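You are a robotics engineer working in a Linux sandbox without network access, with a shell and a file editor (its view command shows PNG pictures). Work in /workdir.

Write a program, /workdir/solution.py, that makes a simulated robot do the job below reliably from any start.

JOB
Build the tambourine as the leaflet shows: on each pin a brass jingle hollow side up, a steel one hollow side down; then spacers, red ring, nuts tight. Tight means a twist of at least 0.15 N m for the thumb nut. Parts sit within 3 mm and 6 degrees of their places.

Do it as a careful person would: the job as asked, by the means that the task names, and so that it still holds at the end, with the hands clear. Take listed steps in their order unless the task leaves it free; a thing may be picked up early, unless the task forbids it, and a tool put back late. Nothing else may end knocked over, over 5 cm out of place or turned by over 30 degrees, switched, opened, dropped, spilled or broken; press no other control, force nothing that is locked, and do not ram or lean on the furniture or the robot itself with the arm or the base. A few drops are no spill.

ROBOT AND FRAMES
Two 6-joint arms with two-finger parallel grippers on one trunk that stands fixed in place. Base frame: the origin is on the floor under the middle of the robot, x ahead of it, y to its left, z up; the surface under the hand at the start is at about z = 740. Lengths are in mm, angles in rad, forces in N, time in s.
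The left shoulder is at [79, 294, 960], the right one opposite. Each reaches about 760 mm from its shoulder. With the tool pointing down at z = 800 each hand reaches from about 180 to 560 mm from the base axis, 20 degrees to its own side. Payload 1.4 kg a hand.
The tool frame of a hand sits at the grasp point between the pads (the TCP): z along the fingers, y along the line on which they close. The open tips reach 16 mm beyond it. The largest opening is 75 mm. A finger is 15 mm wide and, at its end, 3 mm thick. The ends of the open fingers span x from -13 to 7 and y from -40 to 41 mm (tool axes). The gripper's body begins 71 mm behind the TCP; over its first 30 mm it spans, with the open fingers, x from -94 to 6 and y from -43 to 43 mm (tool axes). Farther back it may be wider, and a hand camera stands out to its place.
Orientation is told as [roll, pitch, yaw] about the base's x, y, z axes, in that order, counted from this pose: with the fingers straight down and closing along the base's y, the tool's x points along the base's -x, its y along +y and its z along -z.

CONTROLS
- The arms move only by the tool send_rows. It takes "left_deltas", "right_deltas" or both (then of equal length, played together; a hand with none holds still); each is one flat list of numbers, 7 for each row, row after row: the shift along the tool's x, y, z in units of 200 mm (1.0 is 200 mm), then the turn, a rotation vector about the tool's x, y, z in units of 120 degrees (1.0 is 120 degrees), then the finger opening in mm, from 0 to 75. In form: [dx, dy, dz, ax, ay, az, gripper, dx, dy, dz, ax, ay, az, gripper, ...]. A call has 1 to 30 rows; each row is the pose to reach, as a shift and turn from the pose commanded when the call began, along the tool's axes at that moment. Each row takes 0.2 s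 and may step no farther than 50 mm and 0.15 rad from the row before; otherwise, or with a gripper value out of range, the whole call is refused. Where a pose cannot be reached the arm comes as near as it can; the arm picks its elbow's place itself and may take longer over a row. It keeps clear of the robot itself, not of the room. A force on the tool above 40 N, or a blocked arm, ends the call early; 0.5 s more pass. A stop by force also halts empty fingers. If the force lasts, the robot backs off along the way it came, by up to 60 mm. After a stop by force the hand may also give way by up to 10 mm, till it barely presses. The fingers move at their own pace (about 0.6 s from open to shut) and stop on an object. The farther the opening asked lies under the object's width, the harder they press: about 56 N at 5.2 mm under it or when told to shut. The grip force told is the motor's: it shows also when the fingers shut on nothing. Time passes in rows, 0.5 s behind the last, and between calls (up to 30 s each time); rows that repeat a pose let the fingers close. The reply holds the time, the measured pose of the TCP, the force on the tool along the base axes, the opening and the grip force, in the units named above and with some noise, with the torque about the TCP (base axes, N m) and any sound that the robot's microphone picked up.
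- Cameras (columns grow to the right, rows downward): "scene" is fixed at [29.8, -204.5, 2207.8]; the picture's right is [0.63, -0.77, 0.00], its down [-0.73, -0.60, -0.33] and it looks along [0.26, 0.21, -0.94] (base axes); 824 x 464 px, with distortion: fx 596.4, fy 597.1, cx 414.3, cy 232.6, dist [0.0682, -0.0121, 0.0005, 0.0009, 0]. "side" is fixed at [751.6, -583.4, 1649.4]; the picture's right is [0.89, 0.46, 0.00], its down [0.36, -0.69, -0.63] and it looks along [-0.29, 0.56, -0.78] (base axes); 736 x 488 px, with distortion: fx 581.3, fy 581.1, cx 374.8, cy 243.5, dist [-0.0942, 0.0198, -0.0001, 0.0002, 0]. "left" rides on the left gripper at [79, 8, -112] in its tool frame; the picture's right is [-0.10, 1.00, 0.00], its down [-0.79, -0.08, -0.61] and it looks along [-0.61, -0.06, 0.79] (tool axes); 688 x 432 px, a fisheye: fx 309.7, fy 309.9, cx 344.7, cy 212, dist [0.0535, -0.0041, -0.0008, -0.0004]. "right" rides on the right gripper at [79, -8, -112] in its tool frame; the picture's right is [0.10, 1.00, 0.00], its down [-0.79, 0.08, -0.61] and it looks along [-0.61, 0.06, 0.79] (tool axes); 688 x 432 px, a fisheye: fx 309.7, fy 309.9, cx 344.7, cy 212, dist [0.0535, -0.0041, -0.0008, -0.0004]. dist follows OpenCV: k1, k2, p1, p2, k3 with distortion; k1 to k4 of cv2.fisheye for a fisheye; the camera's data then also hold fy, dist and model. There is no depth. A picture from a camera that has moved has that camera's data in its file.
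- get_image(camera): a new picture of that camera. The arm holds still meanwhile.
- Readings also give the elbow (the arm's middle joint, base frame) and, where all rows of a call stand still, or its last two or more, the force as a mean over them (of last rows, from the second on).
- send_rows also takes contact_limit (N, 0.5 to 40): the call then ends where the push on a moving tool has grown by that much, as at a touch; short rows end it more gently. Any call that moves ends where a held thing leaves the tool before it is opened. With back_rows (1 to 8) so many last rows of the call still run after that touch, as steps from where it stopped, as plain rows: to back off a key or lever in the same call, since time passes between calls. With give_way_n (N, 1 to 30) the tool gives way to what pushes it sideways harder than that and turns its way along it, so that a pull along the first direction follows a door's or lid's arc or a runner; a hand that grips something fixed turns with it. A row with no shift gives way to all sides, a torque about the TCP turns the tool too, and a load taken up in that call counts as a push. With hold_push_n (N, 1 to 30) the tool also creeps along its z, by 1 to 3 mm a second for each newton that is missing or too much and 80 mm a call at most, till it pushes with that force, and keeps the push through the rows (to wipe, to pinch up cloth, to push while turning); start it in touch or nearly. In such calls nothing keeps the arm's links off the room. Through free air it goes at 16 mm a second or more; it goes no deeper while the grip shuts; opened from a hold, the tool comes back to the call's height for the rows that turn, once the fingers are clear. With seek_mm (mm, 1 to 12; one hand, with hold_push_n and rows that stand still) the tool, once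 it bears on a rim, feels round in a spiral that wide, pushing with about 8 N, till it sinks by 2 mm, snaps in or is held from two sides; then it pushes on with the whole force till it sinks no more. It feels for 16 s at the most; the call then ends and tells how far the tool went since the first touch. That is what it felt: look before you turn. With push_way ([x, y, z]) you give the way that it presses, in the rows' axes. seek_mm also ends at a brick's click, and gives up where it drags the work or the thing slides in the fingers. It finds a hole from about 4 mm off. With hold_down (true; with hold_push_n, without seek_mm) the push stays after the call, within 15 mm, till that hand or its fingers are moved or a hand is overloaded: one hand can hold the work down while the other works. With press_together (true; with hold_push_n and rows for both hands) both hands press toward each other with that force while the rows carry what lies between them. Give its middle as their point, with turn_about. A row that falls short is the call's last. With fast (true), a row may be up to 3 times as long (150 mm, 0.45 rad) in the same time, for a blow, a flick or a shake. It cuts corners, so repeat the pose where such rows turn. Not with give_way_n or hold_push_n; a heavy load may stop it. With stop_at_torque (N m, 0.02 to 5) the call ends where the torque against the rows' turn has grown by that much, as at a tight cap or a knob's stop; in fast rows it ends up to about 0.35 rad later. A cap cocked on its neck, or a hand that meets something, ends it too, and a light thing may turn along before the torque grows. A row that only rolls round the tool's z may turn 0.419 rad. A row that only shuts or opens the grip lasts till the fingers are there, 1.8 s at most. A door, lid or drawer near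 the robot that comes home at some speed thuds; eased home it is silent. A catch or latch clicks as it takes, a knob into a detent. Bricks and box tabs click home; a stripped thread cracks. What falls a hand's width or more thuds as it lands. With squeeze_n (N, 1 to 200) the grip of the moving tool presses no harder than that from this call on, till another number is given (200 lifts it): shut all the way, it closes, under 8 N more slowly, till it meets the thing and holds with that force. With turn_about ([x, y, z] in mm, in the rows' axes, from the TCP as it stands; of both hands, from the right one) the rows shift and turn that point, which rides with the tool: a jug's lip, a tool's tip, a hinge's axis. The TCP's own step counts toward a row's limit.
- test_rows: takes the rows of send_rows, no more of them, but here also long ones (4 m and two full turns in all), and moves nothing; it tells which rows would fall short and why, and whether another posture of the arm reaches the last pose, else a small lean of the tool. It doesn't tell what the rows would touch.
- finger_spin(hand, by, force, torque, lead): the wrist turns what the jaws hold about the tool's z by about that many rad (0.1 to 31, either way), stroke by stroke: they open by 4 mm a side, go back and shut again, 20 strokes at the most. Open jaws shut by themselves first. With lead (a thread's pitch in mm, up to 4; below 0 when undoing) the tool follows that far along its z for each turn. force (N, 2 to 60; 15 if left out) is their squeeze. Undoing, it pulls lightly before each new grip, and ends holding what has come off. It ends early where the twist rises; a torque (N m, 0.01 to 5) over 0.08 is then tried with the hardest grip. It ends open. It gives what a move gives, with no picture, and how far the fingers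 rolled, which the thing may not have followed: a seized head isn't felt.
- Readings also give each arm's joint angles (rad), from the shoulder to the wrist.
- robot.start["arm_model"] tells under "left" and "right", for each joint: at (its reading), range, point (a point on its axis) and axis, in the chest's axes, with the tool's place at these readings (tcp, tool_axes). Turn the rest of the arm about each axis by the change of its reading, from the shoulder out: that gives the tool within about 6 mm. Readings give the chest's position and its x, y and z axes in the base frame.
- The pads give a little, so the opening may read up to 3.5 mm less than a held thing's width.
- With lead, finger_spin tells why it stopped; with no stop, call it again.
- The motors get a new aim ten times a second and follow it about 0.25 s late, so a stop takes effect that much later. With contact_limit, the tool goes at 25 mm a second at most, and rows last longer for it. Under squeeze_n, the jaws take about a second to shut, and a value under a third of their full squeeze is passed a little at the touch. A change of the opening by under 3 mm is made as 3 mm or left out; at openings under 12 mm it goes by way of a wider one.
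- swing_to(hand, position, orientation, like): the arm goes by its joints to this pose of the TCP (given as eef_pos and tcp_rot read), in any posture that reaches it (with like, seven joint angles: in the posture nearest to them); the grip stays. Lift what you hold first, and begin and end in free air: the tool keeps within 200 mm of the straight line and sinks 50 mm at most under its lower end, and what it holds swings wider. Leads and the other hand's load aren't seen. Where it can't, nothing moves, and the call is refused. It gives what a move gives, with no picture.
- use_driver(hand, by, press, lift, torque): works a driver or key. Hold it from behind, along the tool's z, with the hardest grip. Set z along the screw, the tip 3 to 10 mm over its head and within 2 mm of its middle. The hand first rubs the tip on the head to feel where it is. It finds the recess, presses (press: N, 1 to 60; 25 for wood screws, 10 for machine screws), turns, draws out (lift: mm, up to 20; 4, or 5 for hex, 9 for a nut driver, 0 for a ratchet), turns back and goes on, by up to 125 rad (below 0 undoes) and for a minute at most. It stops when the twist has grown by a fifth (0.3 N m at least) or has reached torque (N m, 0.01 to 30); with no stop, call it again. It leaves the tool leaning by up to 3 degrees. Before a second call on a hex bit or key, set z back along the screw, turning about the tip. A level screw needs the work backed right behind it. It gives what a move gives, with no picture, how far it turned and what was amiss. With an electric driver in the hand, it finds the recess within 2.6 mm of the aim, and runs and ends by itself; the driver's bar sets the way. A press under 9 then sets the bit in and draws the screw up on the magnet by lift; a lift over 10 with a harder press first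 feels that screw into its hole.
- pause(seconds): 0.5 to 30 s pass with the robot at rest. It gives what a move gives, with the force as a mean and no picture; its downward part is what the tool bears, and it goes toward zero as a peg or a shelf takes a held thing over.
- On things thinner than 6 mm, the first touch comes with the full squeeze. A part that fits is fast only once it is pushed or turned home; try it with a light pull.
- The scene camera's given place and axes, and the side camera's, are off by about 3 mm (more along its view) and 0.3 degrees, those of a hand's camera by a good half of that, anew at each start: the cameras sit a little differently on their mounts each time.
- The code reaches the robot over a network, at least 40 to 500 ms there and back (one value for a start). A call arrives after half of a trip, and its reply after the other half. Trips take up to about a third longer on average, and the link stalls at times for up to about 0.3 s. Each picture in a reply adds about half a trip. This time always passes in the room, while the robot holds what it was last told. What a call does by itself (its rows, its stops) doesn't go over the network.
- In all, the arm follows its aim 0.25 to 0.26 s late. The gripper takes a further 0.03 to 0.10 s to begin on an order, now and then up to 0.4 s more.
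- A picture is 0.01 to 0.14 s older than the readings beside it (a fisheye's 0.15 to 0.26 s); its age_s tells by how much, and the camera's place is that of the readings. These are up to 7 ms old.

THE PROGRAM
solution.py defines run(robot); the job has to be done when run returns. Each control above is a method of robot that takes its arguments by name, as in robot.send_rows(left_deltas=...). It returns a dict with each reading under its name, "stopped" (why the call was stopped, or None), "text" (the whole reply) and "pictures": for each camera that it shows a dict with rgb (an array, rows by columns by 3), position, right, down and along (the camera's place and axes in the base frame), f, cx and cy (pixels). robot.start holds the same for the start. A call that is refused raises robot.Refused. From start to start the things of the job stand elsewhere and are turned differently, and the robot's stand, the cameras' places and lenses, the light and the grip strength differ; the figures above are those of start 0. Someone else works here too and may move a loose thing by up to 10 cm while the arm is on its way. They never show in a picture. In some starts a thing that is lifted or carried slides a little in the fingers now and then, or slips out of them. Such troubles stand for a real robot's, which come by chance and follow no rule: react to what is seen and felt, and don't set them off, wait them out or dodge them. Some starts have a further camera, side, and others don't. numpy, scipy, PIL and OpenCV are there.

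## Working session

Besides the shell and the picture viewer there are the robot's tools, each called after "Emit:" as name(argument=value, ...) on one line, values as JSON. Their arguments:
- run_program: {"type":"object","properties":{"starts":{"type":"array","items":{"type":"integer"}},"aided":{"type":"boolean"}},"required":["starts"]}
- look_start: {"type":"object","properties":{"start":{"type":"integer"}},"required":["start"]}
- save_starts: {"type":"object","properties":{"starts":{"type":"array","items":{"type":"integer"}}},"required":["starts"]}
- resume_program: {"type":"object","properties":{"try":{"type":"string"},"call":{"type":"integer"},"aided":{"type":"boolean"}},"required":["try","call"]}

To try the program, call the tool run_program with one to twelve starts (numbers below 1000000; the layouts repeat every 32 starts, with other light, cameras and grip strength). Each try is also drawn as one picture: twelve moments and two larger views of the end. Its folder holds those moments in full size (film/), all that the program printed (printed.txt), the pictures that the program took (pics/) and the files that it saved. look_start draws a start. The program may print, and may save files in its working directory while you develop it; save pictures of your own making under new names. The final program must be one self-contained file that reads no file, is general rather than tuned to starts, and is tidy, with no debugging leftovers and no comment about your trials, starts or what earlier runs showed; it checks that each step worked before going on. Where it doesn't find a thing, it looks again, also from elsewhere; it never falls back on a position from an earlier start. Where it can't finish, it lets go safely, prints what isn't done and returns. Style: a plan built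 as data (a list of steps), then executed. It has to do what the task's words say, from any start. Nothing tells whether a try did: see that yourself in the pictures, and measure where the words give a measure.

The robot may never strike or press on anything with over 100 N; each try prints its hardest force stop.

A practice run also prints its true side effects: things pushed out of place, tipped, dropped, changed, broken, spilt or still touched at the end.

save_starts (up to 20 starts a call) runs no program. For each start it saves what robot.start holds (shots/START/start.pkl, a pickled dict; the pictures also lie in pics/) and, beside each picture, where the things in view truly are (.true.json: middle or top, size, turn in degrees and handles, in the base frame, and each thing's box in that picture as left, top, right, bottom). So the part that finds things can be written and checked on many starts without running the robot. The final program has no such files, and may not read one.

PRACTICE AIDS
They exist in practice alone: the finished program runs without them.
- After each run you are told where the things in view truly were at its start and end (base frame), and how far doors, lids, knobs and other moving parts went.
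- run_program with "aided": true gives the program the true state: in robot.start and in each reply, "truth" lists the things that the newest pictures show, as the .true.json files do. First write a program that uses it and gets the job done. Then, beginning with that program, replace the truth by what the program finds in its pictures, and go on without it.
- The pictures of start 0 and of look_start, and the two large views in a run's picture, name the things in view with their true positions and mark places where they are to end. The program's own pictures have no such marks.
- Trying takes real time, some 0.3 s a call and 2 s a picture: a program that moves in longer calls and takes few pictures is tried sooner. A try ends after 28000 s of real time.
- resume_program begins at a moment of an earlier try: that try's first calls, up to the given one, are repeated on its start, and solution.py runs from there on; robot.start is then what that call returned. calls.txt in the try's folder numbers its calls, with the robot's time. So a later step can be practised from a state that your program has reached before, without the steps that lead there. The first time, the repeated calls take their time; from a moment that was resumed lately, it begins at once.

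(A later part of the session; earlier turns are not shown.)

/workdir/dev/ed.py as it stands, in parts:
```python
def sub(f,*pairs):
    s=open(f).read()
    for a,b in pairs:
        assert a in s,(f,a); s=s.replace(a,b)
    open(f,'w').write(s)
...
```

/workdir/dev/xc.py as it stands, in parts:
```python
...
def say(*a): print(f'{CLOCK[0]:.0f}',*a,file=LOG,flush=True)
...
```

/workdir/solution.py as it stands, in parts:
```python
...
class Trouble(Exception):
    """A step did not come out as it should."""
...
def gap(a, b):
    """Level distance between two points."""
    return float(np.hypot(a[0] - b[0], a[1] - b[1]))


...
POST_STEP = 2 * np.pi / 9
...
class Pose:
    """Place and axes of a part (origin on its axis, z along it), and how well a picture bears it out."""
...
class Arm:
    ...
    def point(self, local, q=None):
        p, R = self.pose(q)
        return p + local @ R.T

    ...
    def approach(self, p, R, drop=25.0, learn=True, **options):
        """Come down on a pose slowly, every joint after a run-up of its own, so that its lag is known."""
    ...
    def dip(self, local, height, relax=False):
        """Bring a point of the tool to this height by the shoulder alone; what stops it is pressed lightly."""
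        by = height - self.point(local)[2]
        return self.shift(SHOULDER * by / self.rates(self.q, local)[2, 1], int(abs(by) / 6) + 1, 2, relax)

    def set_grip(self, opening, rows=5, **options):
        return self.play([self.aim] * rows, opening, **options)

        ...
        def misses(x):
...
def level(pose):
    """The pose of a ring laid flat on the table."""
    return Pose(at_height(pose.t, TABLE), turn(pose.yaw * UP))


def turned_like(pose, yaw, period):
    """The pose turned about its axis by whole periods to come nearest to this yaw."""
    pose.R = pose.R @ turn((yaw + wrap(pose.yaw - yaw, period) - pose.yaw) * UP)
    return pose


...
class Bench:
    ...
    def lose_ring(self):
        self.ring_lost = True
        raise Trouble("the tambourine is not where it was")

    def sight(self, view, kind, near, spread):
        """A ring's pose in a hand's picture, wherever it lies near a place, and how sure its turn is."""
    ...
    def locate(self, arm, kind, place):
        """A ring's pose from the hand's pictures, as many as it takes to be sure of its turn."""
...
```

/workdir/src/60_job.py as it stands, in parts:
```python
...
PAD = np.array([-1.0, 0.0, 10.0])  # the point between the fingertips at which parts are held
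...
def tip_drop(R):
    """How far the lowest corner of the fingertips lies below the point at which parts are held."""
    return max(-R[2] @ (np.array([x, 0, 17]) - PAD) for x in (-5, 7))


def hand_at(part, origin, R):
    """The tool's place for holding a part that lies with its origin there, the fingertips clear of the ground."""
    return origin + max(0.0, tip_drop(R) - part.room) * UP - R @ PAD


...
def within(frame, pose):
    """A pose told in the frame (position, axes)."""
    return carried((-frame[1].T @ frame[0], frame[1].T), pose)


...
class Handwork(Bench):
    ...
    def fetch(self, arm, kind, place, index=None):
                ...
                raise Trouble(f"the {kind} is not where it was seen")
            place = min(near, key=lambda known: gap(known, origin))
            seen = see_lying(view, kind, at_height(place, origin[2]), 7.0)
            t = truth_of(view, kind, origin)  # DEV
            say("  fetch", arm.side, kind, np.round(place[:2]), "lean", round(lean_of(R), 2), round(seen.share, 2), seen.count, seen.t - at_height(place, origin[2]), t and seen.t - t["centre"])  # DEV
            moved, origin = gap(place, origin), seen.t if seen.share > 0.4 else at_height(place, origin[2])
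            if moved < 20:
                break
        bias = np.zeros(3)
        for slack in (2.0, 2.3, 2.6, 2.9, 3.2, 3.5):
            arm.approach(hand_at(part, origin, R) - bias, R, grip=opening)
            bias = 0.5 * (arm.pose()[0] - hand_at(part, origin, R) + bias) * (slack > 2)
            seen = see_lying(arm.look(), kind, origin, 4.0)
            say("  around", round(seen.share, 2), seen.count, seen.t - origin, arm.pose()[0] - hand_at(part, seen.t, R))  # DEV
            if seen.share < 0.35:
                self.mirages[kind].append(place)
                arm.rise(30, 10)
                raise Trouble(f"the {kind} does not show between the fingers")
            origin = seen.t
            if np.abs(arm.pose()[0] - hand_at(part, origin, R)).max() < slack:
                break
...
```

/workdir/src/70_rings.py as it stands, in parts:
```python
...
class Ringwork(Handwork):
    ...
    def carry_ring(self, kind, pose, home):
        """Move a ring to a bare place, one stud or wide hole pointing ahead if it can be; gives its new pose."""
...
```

```bash
cd /workdir && cat src/70_rings.py src/80_nuts.py src/90_plan.py
```

```text
# ------------------------------------------------------------------------------ handling the two rings

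HOME = np.array([343.0, 38.0, TABLE])  # where both hands reach every post of the ring
BETWEEN_POSTS = (np.arange(9) + 0.5) * POST_STEP
HOLES = BOLT_CIRCLE * ray(np.array(STUDS) * POST_STEP)


def hand_for(held, pose):
    """The tool's pose at which what it holds has this pose."""
    R = pose.R @ held.R.T
    return pose.t - R @ held.t, R


class Ringwork(Handwork):
    """Moving the rings, and putting the red one on."""

    def ring_grips(self, pose):
        """Ways of holding a ring by its wall (its pose in the left hand), the easiest first."""
        arm, around, options = self.left, self.obstacles(pose.t, pose.t), []
        for angle, side in itertools.product(BETWEEN_POSTS, (1, -1)):
            for lean in LEANS[::2]:
                R = attitude(pose.yaw + angle + side * np.pi / 2, lean)
                p = pose.place(BOLT_CIRCLE * ray(angle) + (2 + tip_drop(R)) * UP) - R @ PAD
                q = arm.at_ease(p, R, 0.12)
                if q is not None:
                    options.append((arm.crowding(q, 46, around) + 8 * lean + 0.5 * abs(q[5]), within((p, R), pose)))
                    break
        return [grip for cost, grip in sorted(options, key=lambda option: option[0]) if cost < 20]

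    def lift_ring(self, kind, pose, grip):
        """Take a ring by its wall and lift it."""
        arm = self.left
        outline, test, marks = self.ring_model() if kind == "pin ring" else (RED_OUTLINE, red_edge, hole_marks)
        p, R = hand_for(grip, pose)
        self.make_room_for(arm)
        arm.follow(arm.route(arm.upward(arm.reach(p, R), 45)[-1]), grip=75)
        seen = fit(arm.look(), outline, test, pose, [0.005, 0.005, 0.03, 6, 6, 4], (12, 6, 3, 2, 2), extra=marks)
        say("  lift", kind, round(seen.share, 2), seen.count, seen.t - pose.t, "lean", round(lean_of(R), 2))  # DEV
        if seen.share < 0.55 or seen.count < 30:
            raise Trouble(f"the {kind} is not where it was")
        pose = Pose(seen.t, level(seen).R)
        p, R = hand_for(grip, pose)
        for _ in range(3):
            arm.approach(p + UP, R, grip=48)
            if np.abs(arm.pose()[0] - p - UP).max() < 2:
                break
        held = within(arm.pose(), pose)
        arm.set_grip(0, squeeze_n=200)
        say("  closed", arm.opening)  # DEV
        if abs(arm.opening - RING_OUT + RING_IN + 1) > 3:
            self.let_go(arm, 30)
            raise Trouble(f"the fingers missed the {kind}")
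        arm.held = kind, held
        self.forget(kind, pose.t)
        arm.rise(18, 6)

    def clear_place(self, pose, dislike):
        """The least disliked place to which a ring can be moved; small parts that lie there are put aside."""
        small = [(kind, place) for kind in ("spacer", "nut") for place in self.loose[kind]]
        points, room = self.room([(pose.t, 125)] + [(place, 30) for _, place in small])
        cost = dislike(points) + 10 * np.clip(122 - room, 0, None)
        for _, place in small:
            cost += 25 * (norm(points[..., :2] - place[:2], axis=2) < 135)
        home = at_height(points[np.unravel_index(cost.argmin(), cost.shape)], TABLE)
        say("home", home, cost.min())  # DEV
        for kind, place in small:
            if gap(place, home) < 135:
                self.fetch(self.left, kind, place)
                self.put_down(self.left, self.free_place(place, [home, pose.t, self.ring.t]))
        return home

    def carry_ring(self, kind, pose, home):
        """Move a ring to a bare place, one stud or wide hole pointing ahead if it can be; gives its new pose."""
        arm = self.left
        for grip in self.ring_grips(pose):
            options = []
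            for twist in np.arange(-3, 3.1, 0.15):
                goal = Pose(home, turn(twist * UP) @ pose.R)
                q = arm.at_ease(*hand_for(grip, goal), 0.2)
                if q is not None:
                    askew = abs(wrap(goal.yaw - 0.2, 3 * POST_STEP))
                    options.append((arm.crowding(q, 40, self.obstacles(home, pose.t)) + abs(twist) + 6 * askew,
                                    twist, goal))
            if options and min(options)[0] < 9:
                break
        else:
            raise Trouble(f"the {kind} is out of reach")
        self.lift_ring(kind, pose, grip)
        grip = arm.held[1]
        p, R = hand_for(grip, min(options)[2])
        arm.approach(p + 6 * UP, R, learn=False)
        arm.dip(np.zeros(3), p[2] - 3)
        pose = level(carried(arm.pose(), grip))
        self.let_go(arm, 22)
        return pose

    def learn_ring(self):
        self.overview()
        self.ring = self.study(self.left, 4, 6.0)
        self.loose["pin ring"] = []

    def bring_ring_home(self):
        """Move the pin ring to where both hands reach its posts."""
        self.note(self.look_down(self.left, HOME + [0, 90, 0]), HOME, 300.0, ["spacer", "nut"])
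        home = self.clear_place(self.ring, lambda points: norm((points - HOME)[..., :2] * [1.0, 0.8], axis=2)
                                + 10 * np.clip(HOME[0] - 5 - points[..., 0], 0, None))
        self.ring = turned_like(self.carry_ring("pin ring", self.ring, home), 0.2, 3 * POST_STEP)

    def learn_arm(self, side):
        arm = self.left if side == "left" else self.right
        self.ring = self.study(arm, 7, 4.0 if side == "left" else 1.5)

    def capping_turn(self, grip):
        """With the red ring held so: (cost, number of posts by which to turn it onto the studs), or None."""
        arm, options = self.left, []
        rim = self.ring.t + BOLT_CIRCLE * ray(np.arange(18) * np.pi / 9) + RED_SEAT * UP
        for posts in STUDS:
            p, R = hand_for(grip, Pose(self.ring.t + STUD_TOP * UP, self.ring.R @ turn(posts * POST_STEP * UP)))
            q = arm.at_ease(p, R, 0.2)
            if q is not None:
                options.append((arm.crowding(q, 40, []) - arm.would_see(rim, p, R).sum(), posts))
        return min(options) if options and min(options)[0] < 0 else None

    def take_red_ring(self):
        """Pick up the red ring with the hand upright; if it lies too far off for that, bring it nearer first."""
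        arm = self.left
        for _ in range(2):
            pose = self.locate(arm, "red ring", self.find(arm, "red ring"))
            grips = [(self.capping_turn(grip), grip) for grip in self.ring_grips(pose) if lean_of(grip.R) < 0.3]
            grips = [(how[0] + 10 * lean_of(grip.R), grip) for how, grip in grips if how]
            if grips:
                return self.lift_ring("red ring", pose, min(grips, key=lambda option: option[0])[1])
            self.overview()
            home = self.clear_place(pose, lambda points: (
                0.3 * norm(points - pose.t, axis=2) + 3 * np.clip(330 - points[..., 0], 0, None)
                + 3 * np.clip(norm((points - arm.shoulder)[..., :2], axis=2) - 430, 0, None)
                + 10 * np.clip(235 - norm(points - self.ring.t, axis=2), 0, None)))
            self.loose["red ring"] = [self.carry_ring("red ring", pose, home).t]
        raise Trouble("the red ring cannot be taken upright")

    def see_red_ring(self):
        """A picture from the left hand, and the pose in it of the red ring that the hand holds."""
        arm = self.left
        view = arm.look()
        red = fit(view, RED_OUTLINE, red_edge, carried(view.tool, arm.held[1]), [0.05, 0.05, 0.05, 4, 4, 4],
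                  (16, 9, 5, 3, 2, 2), extra=hole_marks)
        say("    red", round(red.share, 2), red.count, len(hole_marks(view, red)), within(view.tool, red).t - arm.held[1].t, turn_of(within(view.tool, red).R @ arm.held[1].R.T) * 57.3, "tilt", red.R[:2, 2] * 57.3)  # DEV
        if red.share < 0.6 or red.count < 50:
            raise Trouble("the red ring does not show in the hand")
        arm.held = "red ring", within(view.tool, red)
        return view, red

    def ring_below(self):
        """The tambourine's pose from a picture past the held red ring, its studs in the order of the wide holes."""
        view, red = self.see_red_ring()
        for angle in np.arange(24) * np.pi / 12:
            view.cover(view.free, red.place(np.array([
                r * ray(angle + more) + z * UP for r in (RING_IN, RING_OUT + 1) for more in (0, np.pi / 12)
                for z in (0, RED_HEIGHT)])), 2)
        ring = self.see_ring(view, covered=True) or self.lose_ring()
        a, b = truth_of(view, "top ring", red.t), truth_of(view, "pin ring", red.t)  # DEV
        record(arm='left', kind="red ring", call=CALLS[0], p=view.p, R=view.R, tool=view.tool, opening=22, seen=red, ring=ring, fitted=[list(f) for f in self.fitted], a=a, b=b, capped=False)  # DEV
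        if a and b:  # DEV
            say("    TRUTH red", red.place(5 * UP) - ring.place(23 * UP) - (np.array(a["centre"]) - b["centre"]), round(np.degrees(wrap(red.yaw - ring.yaw - np.radians(a["yaw"] - b["yaw"]), 3 * POST_STEP)), 1), a["tilt"])  # DEV
        return turned_like(Pose(ring.t, ring.R), red.yaw, 3 * POST_STEP)

    def cap(self):
        """Put the red ring on, its wide holes over the studs."""
        arm = self.left
        if not arm.held:
            self.take_red_ring()
        how = self.capping_turn(arm.held[1])
        if how is None:
            raise Trouble("the red ring cannot be held over the studs")
        below = Pose(self.ring.t, self.ring.R @ turn(how[1] * POST_STEP * UP))
        self.make_room_for(arm)
        for attempt in range(14):
            touch = arm.reach(*hand_for(arm.held[1], Pose(below.place(STUD_TOP * UP), below.R)))
            lift = (16 if attempt else 30) / arm.rates(touch, arm.held[1].t)[2, 1]
            arm.approach(*arm.pose(touch + SHOULDER * lift), drop=15)
            below = self.ring_below()
            holes, tips = arm.held[1].place(HOLES), below.place(HOLES + STUD_TOP * UP)
            q = arm.swing_onto(holes, tips)
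            misses = arm.point(holes, q) - tips
            say("   hover", (q - arm.q)[FINE] * 1000, misses.ravel())  # DEV
            if norm(misses[:, :2], axis=1).max() > 0.55 + 0.04 * attempt or np.abs(misses[:, 2]).max() > 2:
                continue
            arm.line_up(holes, tips)
            say("   lined", (arm.point(holes, arm.swing_onto(holes, tips, [1])) - tips).ravel())  # DEV
            for push in (10, 14):
                arm.dip(arm.held[1].t, tips[:, 2].mean() - push)
                depths = (tips - self.see_red_ring()[1].place(HOLES))[:, 2]
                say("   dipped", push, depths, (arm.point(arm.held[1].place(HOLES)) - below.place(HOLES))[:, :2].ravel(), arm.force)  # DEV
                if not 1.0 < depths.min() < 4:
                    break
            if depths.min() >= 4:
                break
            arm.dip(arm.held[1].t, tips[:, 2].mean() + 14, relax=True)
        else:
            raise Trouble("the red ring does not go onto the studs")
        arm.move(*hand_for(arm.held[1], Pose(below.place((RED_SEAT - 2) * UP), below.R)), 3)
        say("   lowered", (self.see_red_ring()[1].place(HOLES) - below.place(HOLES)).ravel(), arm.force)  # DEV
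        self.let_go(arm, 20)
        self.capped = True
        self.check_cap()

    def check_cap(self):
        """See that the red ring lies level on the spacers."""
        self.left.rise(30, settle=4)
        view = self.left.look()
        outline, test, marks = self.ring_model()
        pose = fit(view, outline, test, self.ring, [0.05, 0.05, 0.03, 5, 5, 6], (12, 7, 4, 3, 2, 2), extra=marks)
        say("   capped", round(pose.share, 2), pose.count, len(marks(view, pose)), pose.t - self.ring.t, turn_of(pose.R @ self.ring.R.T) * 57.3)  # DEV
        if pose.share < 0.55 or max(pose.post(index, 0)[2] for index in STUDS) > TABLE + 4.5:
            raise Trouble("the red ring does not lie on the spacers")
        self.ring = level(pose)


# ----------------------------------------------------------------------------------------- the nuts

NUT = PARTS["nut"]
NUT_STARTED = STUD_TOP - NUT.mouth - 3.3  # height of a nut that rests on the start of its thread
NUT_IN_HAND = np.array([0.0, 0.0, 13.0])
TIGHT = 0.33  # twist (N m) to be read at the wrist; this allows for what the joints' friction adds


def heading_of(arm):
    return bearing(-arm.pose()[1][:, 0])


def clockwise(start, end):
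    """The clockwise turn from one heading to another."""
    return (start - end + 1) % (2 * np.pi) - 1


class Nutwork(Ringwork):
    """Screwing the nuts down, stroke by stroke."""

    def __init__(self, robot):
        super().__init__(robot)
        self.tight = set()

    def see_nut(self, index, height):
        """Where a picture from the left hand shows the nut on a stud, and its height; it was about this high."""
        view = self.left.look()
        ring = self.see_ring(view) or self.lose_ring()
        for start, loose in itertools.product((height, NUT.seat, NUT.seat + 3, NUT_STARTED + 3), (False, True)):
            seen = see_part(view, "nut", Pose(ring.post(index, start)), *(
                ([0.1, 0.1, 0.01, 1, 1, 2], WIDE) if loose else ([0.01, 0.01, 0.01, 0.2, 0.2, 2], (4, 3, 2, 2))))
            say("   nut", round(seen.share, 2), seen.count, seen.t - ring.post(index, 0), within(view.tool, seen).t, ring.t, "yaw %.1f" % np.degrees(ring.yaw))  # DEV
            if seen.share > 0.6:
                return seen.t, seen.t[2] - ring.t[2]
        if not coverage(view, "dark", Pose(ring.post(index, STUD_TOP + 6)), 4, 9) > 0.6:
            self.fitted[index].remove("nut")
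        raise Trouble(f"no nut shows on stud {index}")

    def stroke_range(self, centre):
        """The first and the last heading of the longest stroke that the left hand can make about a nut."""
        arm, runs = self.left, [[]]
        facing = bearing(centre - arm.shoulder)
        for heading in facing + np.arange(1.8, -1.81, -0.1):
            R = attitude(heading, 0)
            q = arm.at_ease(centre - R @ NUT_IN_HAND, R, 0.07, 6)
            if q is not None and arm.crowding(q, 44, []) < 3:
                runs[-1].append(heading)
            else:
                runs.append([])
        run = max(runs, key=len)
        if len(run) < 6:
            raise Trouble("a nut is out of reach")
        return run[0], run[-1]

    def grip_nut(self, index, centre, height, heading):
        """Shut the left hand on the nut on a stud. Gives the nut's place and its height as they are seen."""
        arm, R = self.left, attitude(heading, 0)
        for slack in (1.0, 1.1, 1.2, 1.3, 1.4, 1.5):
            arm.approach(centre - R @ NUT_IN_HAND, R, drop=12, grip=44)
            centre, height = self.see_nut(index, height)
            if (np.abs(within(arm.pose(), Pose(centre)).t - NUT_IN_HAND) < slack * np.array([2.5, 3, 3.5])).all():
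                arm.set_grip(0, squeeze_n=200)
                if abs(arm.opening - 2 * NUT.radius + 1) > 3:
                    break
                return centre, height
        raise Trouble(f"the fingers miss the nut on stud {index}")

    def turn_nut(self, local, last, press, drag=0.0):
        """Turn the held nut, bearing on it, till the hand has the last heading; tells if it met resistance."""
        arm = self.left
        path = arm.circle(arm.point(local), clockwise(heading_of(arm), last), drag - UP)
        arm.follow([arm.q] * 2, settle=0, press=press)
        stopped = not path or arm.follow(path, settle=0, press=press, stop_at_torque=0.14)["stopped"]
        say("   stroke", len(path), press, drag, arm.force, arm.torque * 100, bool(stopped))  # DEV
        return stopped

    def tighten(self, local, last):
        """Turn the held nut on in small steps, pressing so that the tambourine stays; tells if it got tight."""
        arm, twists = self.left, [0.0]
        for q in arm.circle(arm.point(local), max(clockwise(heading_of(arm), last), 0), np.zeros(3), 0.1):
            arm.follow([q], settle=0, press=14)
            arm.play([arm.aim] * 3)
            twists.append(arm.torque[2])
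            say("   twist %.2f %.0f" % (twists[-1], 1000 * (arm.q - q)[5]), arm.force, arm.point(local) - arm.point(local, q))  # DEV
            if np.mean(twists[-2:]) > TIGHT:
                return True
            if sum(twist > 0.2 for twist in twists) > 5:
                return np.median(twists[-4:]) > 0.8 * TIGHT
        return False

    def release_nut(self, local, heading):
        """Let go of a nut on its stud and lift the hand, turning it back to this heading."""
        arm = self.left
        arm.shift(np.zeros(6), hold=1)
        arm.set_grip(44, 3)
        arm.follow(arm.circle(arm.point(local), -clockwise(heading, heading_of(arm)), 14 * UP, 0.28), settle=0,
                   fast=True)

    def take_upright(self):
        """Pick up a nut with the hand upright; one that lies too far off for that is brought nearer first."""
        arm = self.left
        place = self.find(arm, "nut")
        for _ in range(3):
            self.fetch(arm, "nut", place)
            if lean_of(arm.held[1].R) < 0.04:
                return
            place = self.free_place(arm.pose()[0], [self.ring.t])
            self.put_down(arm, place)
        raise Trouble("no nut can be taken upright")

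    def start_nut(self, index):
        """Set a nut on a stud and give it its first turn."""
        arm = self.left
        if not arm.held:
            self.take_upright()
        first, last = self.stroke_range(self.ring.post(index, NUT_STARTED))
        self.thread(arm, index)
        local, arm.held = arm.held[1].t * [1, 0, 1], None
        self.fitted[index].append("nut")
        self.turn_nut(local, last, 6)
        self.release_nut(local, first)

    def fasten(self, index):
        """Screw a nut onto a stud till it is tight. The strokes also keep the stud where the hand turns freely."""
        arm = self.left
        if "nut" not in self.fitted[index]:
            self.start_nut(index)
        self.make_room_for(arm)
        height = NUT_STARTED
        centre = self.ring.post(index, height)
        keep = centre - max(0.0, gap(centre, arm.shoulder) - 430) * ray(bearing(centre - arm.shoulder))
        for _ in range(40):
            first, last = self.stroke_range(centre)
            centre, height = self.grip_nut(index, centre, height, first)
            local = within(arm.pose(), Pose(centre)).t * [1, 0, 1]
            drag = at_height(keep - centre, 0) * min(0.7, 8 / (gap(keep, centre) + 1e-6))
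            if height < NUT.seat + 1:
                tight = (index in self.tight or self.turn_nut(local, last, 10)) and self.tighten(local, last)
                if tight:
                    self.tight.add(index)
                    return self.release_nut(local, heading_of(arm))
            elif height < NUT_STARTED - 1.5:
                self.turn_nut(local, last, 1.5, drag)
            else:
                self.turn_nut(local, last, 6)
            self.release_nut(local, first)
        raise Trouble(f"the nut on stud {index} does not get tight")


# ----------------------------------------------------------------------------------------- the plan

class Job(Nutwork):
    """All the steps of the job, and the way back to a known state after one has gone wrong."""

    def stand_back(self):
        """Free the hands from what they do not carry, and lift them."""
        for arm in (self.left, self.right):
            if arm.held and arm.opening < 4:
                arm.held = None
            if arm.pose()[0][2] < CROSSING - 25:
                if not arm.held and arm.grip < 1:
                    self.let_go(arm, 20)
                else:
                    arm.rise(30, 8)

    def recover(self):
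        """Take stock after a step has gone wrong."""
        self.stand_back()
        self.overview()
        if self.ring and self.ring_lost:
            self.ring = self.locate(self.right if self.left.held else self.left, "pin ring", self.ring.t)
            self.ring_lost = False

    def finish(self):
        self.overview()


Step = namedtuple("Step", "what action arguments")
ATTEMPTS = 5
PLAN = [
    Step("find the pin ring", Job.learn_ring, ()),
    Step("move the pin ring within reach of both hands", Job.bring_ring_home, ()),
    *(Step(f"calibrate the {side} arm on the pin ring", Job.learn_arm, (side,)) for side in ("left", "right")),
    *(Step(f"put a {kind} on pin {index}", Job.slip_on, (kind, index))
      for kind in ("brass jingle", "steel jingle") for index in PINS),
    *(Step(f"put a spacer on stud {index}", Job.slip_on, ("spacer", index)) for index in STUDS),
    Step("put the red ring on", Job.cap, ()),
    *(Step(f"screw a nut tight on stud {index}", Job.fasten, (index,)) for index in STUDS),
    *(Step(f"try the nut on stud {index} again", Job.fasten, (index,)) for index in STUDS),
    Step("draw the hands back", Job.finish, ()),
]


def perform(job, step):
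    """Carry out a step, taking stock and trying again where it goes wrong; tells whether it worked."""
    for attempt in range(ATTEMPTS):
        say("STEP", step.what, attempt, "call", CALLS[0])  # DEV
        try:
            if attempt:
                job.recover()
            step.action(job, *step.arguments)
            return True
        except (Trouble, job.robot.Refused) as trouble:
            print(f"{step.what}: {trouble}")
            say("TROUBLE", trouble)  # DEV
    return False


def run(robot):
    job = Job(robot)
    for number, step in enumerate(PLAN):
        if not perform(job, step):
            job.stand_back()
            print("not done:", "; ".join(step.what for step in PLAN[number:]))
            return
    print("the tambourine is built")
```

```bash
cd /workdir && cat dev/xc.py dev/xr.py dev/y1.py dev/dr.py dev/ed.py; cat build.sh; ls dev; ls; ls tries 2>/dev/null | tail -30; df -h . | tail -1
```

```text
import pickle,traceback,copy,os
LOG=open('log.txt','w'); CLOCK=[0]; CALLS=[0]; RECORDS=[]
def say(*a): print(f'{CLOCK[0]:.0f}',*a,file=LOG,flush=True)
np.set_printoptions(precision=1,suppress=True,linewidth=200)
def plain(x): return dict(t=x.t,R=x.R) if isinstance(x,Pose) else x
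def record(**k):
    RECORDS.append({a:plain(b) for a,b in k.items()}); pickle.dump(RECORDS,open('records.pkl','wb'))
def truth_of(v,name,near):
    c=[t for t in (v.truth or []) if t['name']==name]
    return min(c,key=lambda t:gap(t['centre'],near)) if c else None
class Counting:
    def __init__(s,r): s.r=r; s.start=r.start; s.Refused=r.Refused
    def __getattr__(s,n):
        f=getattr(s.r,n)
        def g(*a,**k):
            CALLS[0]+=1
            return f(*a,**k)
        return g
def freeze(x):
    if isinstance(x,Counting): return ('ROBOT',)
    if isinstance(x,(Pose,View,Chain,Arm,Bench)):
        d=dict(x.__dict__)
        if isinstance(x,View):
            d.pop('colours',None); 
            if d['image'].ndim==3:
                d['image']=cv2.imencode('.jpg',d['image'].astype(np.uint8))[1].tobytes(); d['free']=cv2.imencode('.png',d['free'].astype(np.uint8))[1].tobytes(); d['matness']=cv2.imencode('.jpg',np.clip(d['matness']*30+170,0,255).astype(np.uint8))[1].tobytes()
        return ('OBJ',type(x).__name__,freeze(d))
    if isinstance(x,dict): return {k:freeze(v) for k,v in x.items()}
    if isinstance(x,list): return [freeze(v) for v in x]
    if isinstance(x,Sighting): return ('SIG',[freeze(v) for v in x])
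    if isinstance(x,tuple): return ('TUP',[freeze(v) for v in x])
    return x
def thaw(x,robot):
    if isinstance(x,tuple):
        if x[0]=='ROBOT': return robot
        if x[0]=='SIG': return Sighting(*(thaw(v,robot) for v in x[1]))
        if x[0]=='TUP': return tuple(thaw(v,robot) for v in x[1])
        o=object.__new__(globals()[x[1]]); o.__dict__.update(thaw(x[2],robot))
        if x[1]=='View':
            if isinstance(o.image,bytes):
                o.image,o.free,o.matness=(cv2.imdecode(np.frombuffer(b,np.uint8),-1) for b in(o.image,o.free,o.matness)); o.matness=(o.matness-170.)/30
            for k in('image','free','matness'): setattr(o,k,getattr(o,k).astype(np.float32))
        return o
    if isinstance(x,dict): return {k:thaw(v,robot) for k,v in x.items()}
    if isinstance(x,list): return [thaw(v,robot) for v in x]
    return x
def save(J,name):
    pickle.dump((CALLS[0],freeze(J)),open(f'state_{name}.pkl','wb')); say('SAVED',name,'call',CALLS[0])
def load(robot,path):
    CALLS[0],f=pickle.load(open(path,'rb')); return thaw(f,robot)
def attempt(f,*a,n=3):
    for k in range(n):
        say('STEP',f.__name__,a,k,'call',CALLS[0])
        try: return f(*a) or True
        except Trouble as e: say('TROUBLE',e)
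def upgrade(J):
    for k,v in dict(ring_lost=False,tight=set(),mirages={k:[] for k in LOOKS},unsure=set()).items(): J.__dict__.setdefault(k,v)
    for a in(J.left,J.right): a.__dict__.setdefault('wall',NEAREST_WALL)
    return J
def run(robot):
    robot=Counting(robot); first=0
    s=open('/workdir/dev/from.txt').read().split()
    if s:
        J=load(robot,f'/workdir/runs/{s[0]}/state_{s[1]}.pkl'); first=int(s[2]) if len(s)>2 else int(s[1]); upgrade(J)
    else: J=Job(robot)
    last=int(s[3]) if len(s)>3 else 99
    for n,step in enumerate(PLAN):
        if n<first or n>last: continue
        if n==4: save(J,'home')
        if n>0: save(J,n)
        if not perform(J,step):
            J.stand_back(); say('GAVE UP',n); return
    say('DONE')
class Dropping(Counting):
    at=None
    def send_rows(s,**k):
        CALLS[0]+=1
        if s.at is not None:
            key=[n for n in k if n.endswith('_deltas')][0]; D=np.reshape(k[key],(-1,7)); n=max(1,int(s.at*(len(D)-8))); D=D[:n+3].copy(); D[n:,6]=s.op; k[key]=D.ravel().tolist(); s.at=None
            r=s.r.send_rows(**k); r=dict(r); r['stopped']='the held thing left the tool'; return r
        return s.r.send_rows(**k)
def peeks(J,arm,place):
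    facing=bearing(place-arm.shoulder); out=[]
    for turned in (0.8,-0.8,0):
        for lean,t in itertools.product(LEANS,(turned,turned*.6,turned*.3)):
            R=attitude(facing+t,lean); p=at_height(place,TABLE+62)-R@PAD; q=arm.at_ease(p,R,.1,8)
            if q is not None and arm.crowding(q,75,[])<5: out.append((p,R)); break
    return out
def run(robot):
    rng=np.random.default_rng(int(abs(robot.start['left_eef_pos'][0]*10+robot.start['right_eef_pos'][1]*77)))
    robot=Dropping(robot); J=Job(robot)
    for step in PLAN[:4]:
        if not perform(J,step): return
    save(J,'home'); D=[]
    for kind in ['brass jingle','steel jingle']*3+['spacer','nut']*2:
        try:
            index=int(rng.choice(PINS if 'jingle' in kind else STUDS))
            if kind=='nut': arm=J.left; J.fetch(arm,kind,J.find(arm,kind))
            else: arm=J.take_for(kind,index)
            robot.at=rng.uniform(); robot.op=2*PARTS[kind].radius+12
            try: J.hover(arm,index)
            except Trouble as e: say('T',e)
            at=arm.pose()[0]; robot.at=None; J.stand_back()
            known={k:list(v) for k,v in J.loose.items()}
            J.overview()
            new=[p for p in J.loose[kind] if all(gap(p,o)>18 for o in known[kind]+[d['place'] for d in D if d['kind']==kind])]
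            place=min(new,key=lambda p:gap(p,at)) if new else at_height(at,TABLE)
            r=robot.get_image(camera='scene'); T=[t for t in r['truth'] if t['name']==kind and not('jingle' in kind and t['tilt']==0 and abs(t['centre'][2]-761)<2)]
            T=[t for t in T if all(d['t'] is None or gap(t['centre'],d['t']['centre'])>8 for d in D)]
            t=min(T,key=lambda t:gap(t['centre'],at)) if T and 'jingle' in kind else None
            say('DROP',kind,at,place,bool(new),t and (t['centre'],t['tilt'],t['foot_top_z']))
            if t: place=at_height(t['centre'],TABLE)
            arm=min((J.left,J.right),key=lambda a:gap(a.shoulder,place)); vs=[]
            for p,R in peeks(J,arm,place):
                arm.approach(p,R,grip=75); v=arm.look(); vs.append(dict(call=CALLS[0],p=v.p,R=v.R,tool=v.tool,opening=75,truth=v.truth))
            D.append(dict(kind=kind,at=at,place=place,t=t,views=vs,found=bool(new),ring=plain(J.ring),scene=r['truth'])); pickle.dump(D,open('drops.pkl','wb'))
            J.loose=known
        except (Trouble,robot.Refused) as e:
            say('TROUBLE',e); robot.at=None
            try: J.stand_back()
            except Trouble: pass
    save(J,'end')
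exec(open('/workdir/dev/st.py').read())
def dview(run,d):
    v=View(loadpic(picpath(run,d['call']))); v.p,v.R,v.tool=d['p'],d['R'],d['tool']; p,R=v.tool
    for b in gripper_bodies(d['opening']): v.cover(v.free,b@R.T+p,5)
    return v
def drops(kinds,pat='032'):
    for f in sorted(glob.glob(f'runs/{pat}_start*/drops.pkl')):
        for n,d in enumerate(pickle.load(open(f,'rb'))):
            if d['kind'] in kinds and d['views']: yield f.split('/')[1],n,d
def crop(v,P,half=40,sc=2,text='',draw=None):
    im=np.ascontiguousarray(cv2.resize(gam(v.image[...,::-1]),None,fx=sc,fy=sc,interpolation=cv2.INTER_CUBIC))
    if draw: draw(im,sc)
    c=np.clip(v.pixels(P),half,(688-half,432-half)).astype(int); im=im[(c[1]-half)*sc:(c[1]+half)*sc,(c[0]-half)*sc:(c[0]+half)*sc].copy()
    cv2.putText(im,text,(2,11),0,.4,(0,255,255)); return im
def mont(ims,n):
    while len(ims)%n: ims.append(0*ims[0])
    cv2.imwrite('/tmp/a.png',np.vstack([np.hstack(ims[k:k+n]) for k in range(0,len(ims),n)]))
def sub(f,*pairs):
    s=open(f).read()
    for a,b in pairs:
        assert a in s,(f,a); s=s.replace(a,b)
    open(f,'w').write(s)
def cut(f,a,b,new=''):
    s=open(f).read(); i=s.index(a); j=s.index(b,i) if b else len(s); open(f,'w').write(s[:i]+new+s[j:])
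#!/bin/sh
cd /workdir; cat src/*.py "$@" > solution.py; python -m py_compile solution.py
D.pkl
base.py
c1.png
c1.py
c2.py
c3.py
c4.py
crop.py
d1.py
d10.py
d2.py
d3.py
d4.py
d5.py
d6.py
d7.py
d8.py
d9.py
dr.py
ds.py
e1.py
e2.py
e3.py
e4.py
e5.py
e6.py
ed.py
f1.py
f2.py
f3.py
f4.py
f5.py
fit0.py
fits.pkl
fits2.pkl
from.txt
g1.py
h1.py
h2.py
h3.py
h4.py
h5.py
h6.py
k1.py
k2.py
k3.py
k4.py
k5.py
k6.py
k7.py
k8.py
kin.py
lib.py
m1.png
m2.png
mont.py
old_arm.py
plot.py
pp.py
pz.py
pz2.py
r1.py
r2.py
s1.py
s2.py
s3.py
st.py
sum.sh
t1.py
t10.py
t11.py
t12.py
t2.py
t3.py
t4.py
t5.py
t6.py
t7.py
t8.py
t9.py
vis0.py
x1.py
x2.py
x3.py
x4.py
x5.py
x6.py
x7.py
x8.py
x9.py
xc.py
xr.py
y1.py
__pycache__
build.sh
dev
pics
runs
shots
solution.py
src
start0
/dev/vda        252G  4.5G   77G   6% /
```

```bash
cd /workdir && cat > /tmp/e.py <<'EOF'
exec(open('dev/ed.py').read())
sub('src/60_job.py',
("""        bias = np.zeros(3)
        for slack in (2.0, 2.3, 2.6, 2.9, 3.2, 3.5):
            arm.approach(hand_at(part, origin, R) - bias, R, grip=opening)
            bias = 0.5 * (arm.pose()[0] - hand_at(part, origin, R) + bias) * (slack > 2)
""","""        misses = []
        for slack in (2.0, 2.3, 2.6, 2.9, 3.2, 3.5):
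            goal = hand_at(part, origin, R) - 0.7 * sum(misses) / (len(misses) + 1)
            arm.approach(goal, R, grip=opening)
            misses.append(arm.pose()[0] - goal)
"""))
sub('src/70_rings.py',
("""        if seen.share < 0.55 or seen.count < 30:
            raise Trouble(f"the {kind} is not where it was")
        pose = Pose(seen.t, level(seen).R)
""","""        if seen.share < 0.55 or seen.count < 30:
            raise Trouble(f"the {kind} is not where it was")
        pose = Pose(seen.t, level(seen).R)
"""),
("""        held = within(arm.pose(), pose)
        arm.set_grip(0, squeeze_n=200)
""","""        arm.dip(PAD, pose.t[2] + tip_drop(R) - 2, relax=True)
        say("  tips", arm.point(PAD)[2] - tip_drop(R) - pose.t[2], arm.force)  # DEV
        held = within(arm.pose(), pose)
        arm.set_grip(0, squeeze_n=200)
"""),
("""        self.ring = turned_like(self.carry_ring("pin ring", self.ring, home), 0.2, 3 * POST_STEP)
""","""        self.ring_lost = True
        self.ring = turned_like(self.carry_ring("pin ring", self.ring, home), 0.2, 3 * POST_STEP)
        self.ring_lost = False
"""))
sub('src/90_plan.py',
("""            self.ring = self.locate(self.right if self.left.held else self.left, "pin ring", self.ring.t)
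""","""            seen = self.loose["red ring" if self.capped else "pin ring"]
            place = min(seen, key=lambda place: gap(place, self.ring.t), default=self.ring.t)
            arm = self.right if self.left.held and gap(place, self.right.shoulder) < 560 else self.left
            self.ring = self.locate(arm, "pin ring", place)
"""))
EOF
python /tmp/e.py; : > dev/from.txt; ./build.sh dev/xc.py dev/xr.py; python -m pyflakes solution.py 2>&1 | head; cat dev/sum.sh; ls runs | tail -20; grep -n "closed\|lift\|ADRIFT\|approach" runs/032_start0/log.txt | head -30
```

```text
python3.13: No module named pyflakes
#!/bin/sh
grep -E "STEP|TROUBLE|TRUTH|dip|contact|fetch|home|SAVED|ADRIFT" runs/$1/log.txt | cut -c1-${2:-130}
028_start28
029_start28
030_start101
030_start102
031_start101
031_start102
031_start103
031_start104
031_start4
031_start8
032_start0
032_start10
032_start13
032_start14
032_start19
032_start2
032_start3
032_start5
032_start7
032_start9
3:15   approach left [-1.1 -0.8  2.1 -3.5  2.2 -2. ] [ 0.7  0.6 -0.3]
6:20   approach left [-0.7 11.9 -6.2  5.3 -2.8  0.8] [-0.6 -0.1 -2.3]
9:28   approach left [-2.8 -6.4  7.5 -1.  -2.9 -3.6] [-1.   1.4  0.4]
12:34   approach left [ 0.8  4.9 -1.2  6.6  1.2  0.4] [-1.5  0.7 -1.8]
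18:42   lift pin ring 0.85 160 [-0.2 -1.1 -1.1] lean 0.0
19:46   approach left [ 3.1 -2.6 -0.1 -1.1 -1.3 -0.5] [-0.3 -1.6  0.9]
20:48   closed 21.2
21:50 ADRIFT left stopped in row 4 (left hand): the held thing left the tool; the commanded pose is now the measured one "right_elbow: [44.9, -289.1, 1221.1]\nleft joints allow a turn about the tool's z of: [2.269, -1.92]\nchest position: [0.1, -0.0, 960.1]\nchest axes: [[1.0, 0.0, 0.0], [0.0, 1.0, 0.0], [0.0, 0.0, 1.0]]\nstopped in row 4 (left hand): the held thing left the tool; the commanded pose is now the measured one"
26:65   lift pin ring 0.83 149 [-8.7 -1.2 -1.2] lean 0.0
27:69   approach left [ 1.6  2.3 -2.2 -2.9  2.4  0.8] [ 0.6 -0.9 -0.6]
28:70   closed 21.2
29:74 ADRIFT left stopped in row 6 (left hand): the held thing left the tool; the commanded pose is now the measured one "ight_elbow: [44.9, -289.1, 1221.1]\nleft joints allow a turn about the tool's z of: [2.443, -1.571]\nchest position: [0.1, -0.0, 960.1]\nchest axes: [[1.0, 0.0, 0.0], [0.0, 1.0, 0.0], [0.0, 0.0, 1.0]]\nstopped in row 6 (left hand): the held thing left the tool; the commanded pose is now the measured one"
34:88   lift pin ring 0.05 10 [-7.1 -5.4  5.1] lean 0.0
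39:103   lift pin ring 0.06 12 [-7.1 -5.5  3.7] lean 0.0
44:118   lift pin ring 0.06 11 [-6.2 -4.7  3.1] lean 0.0
```

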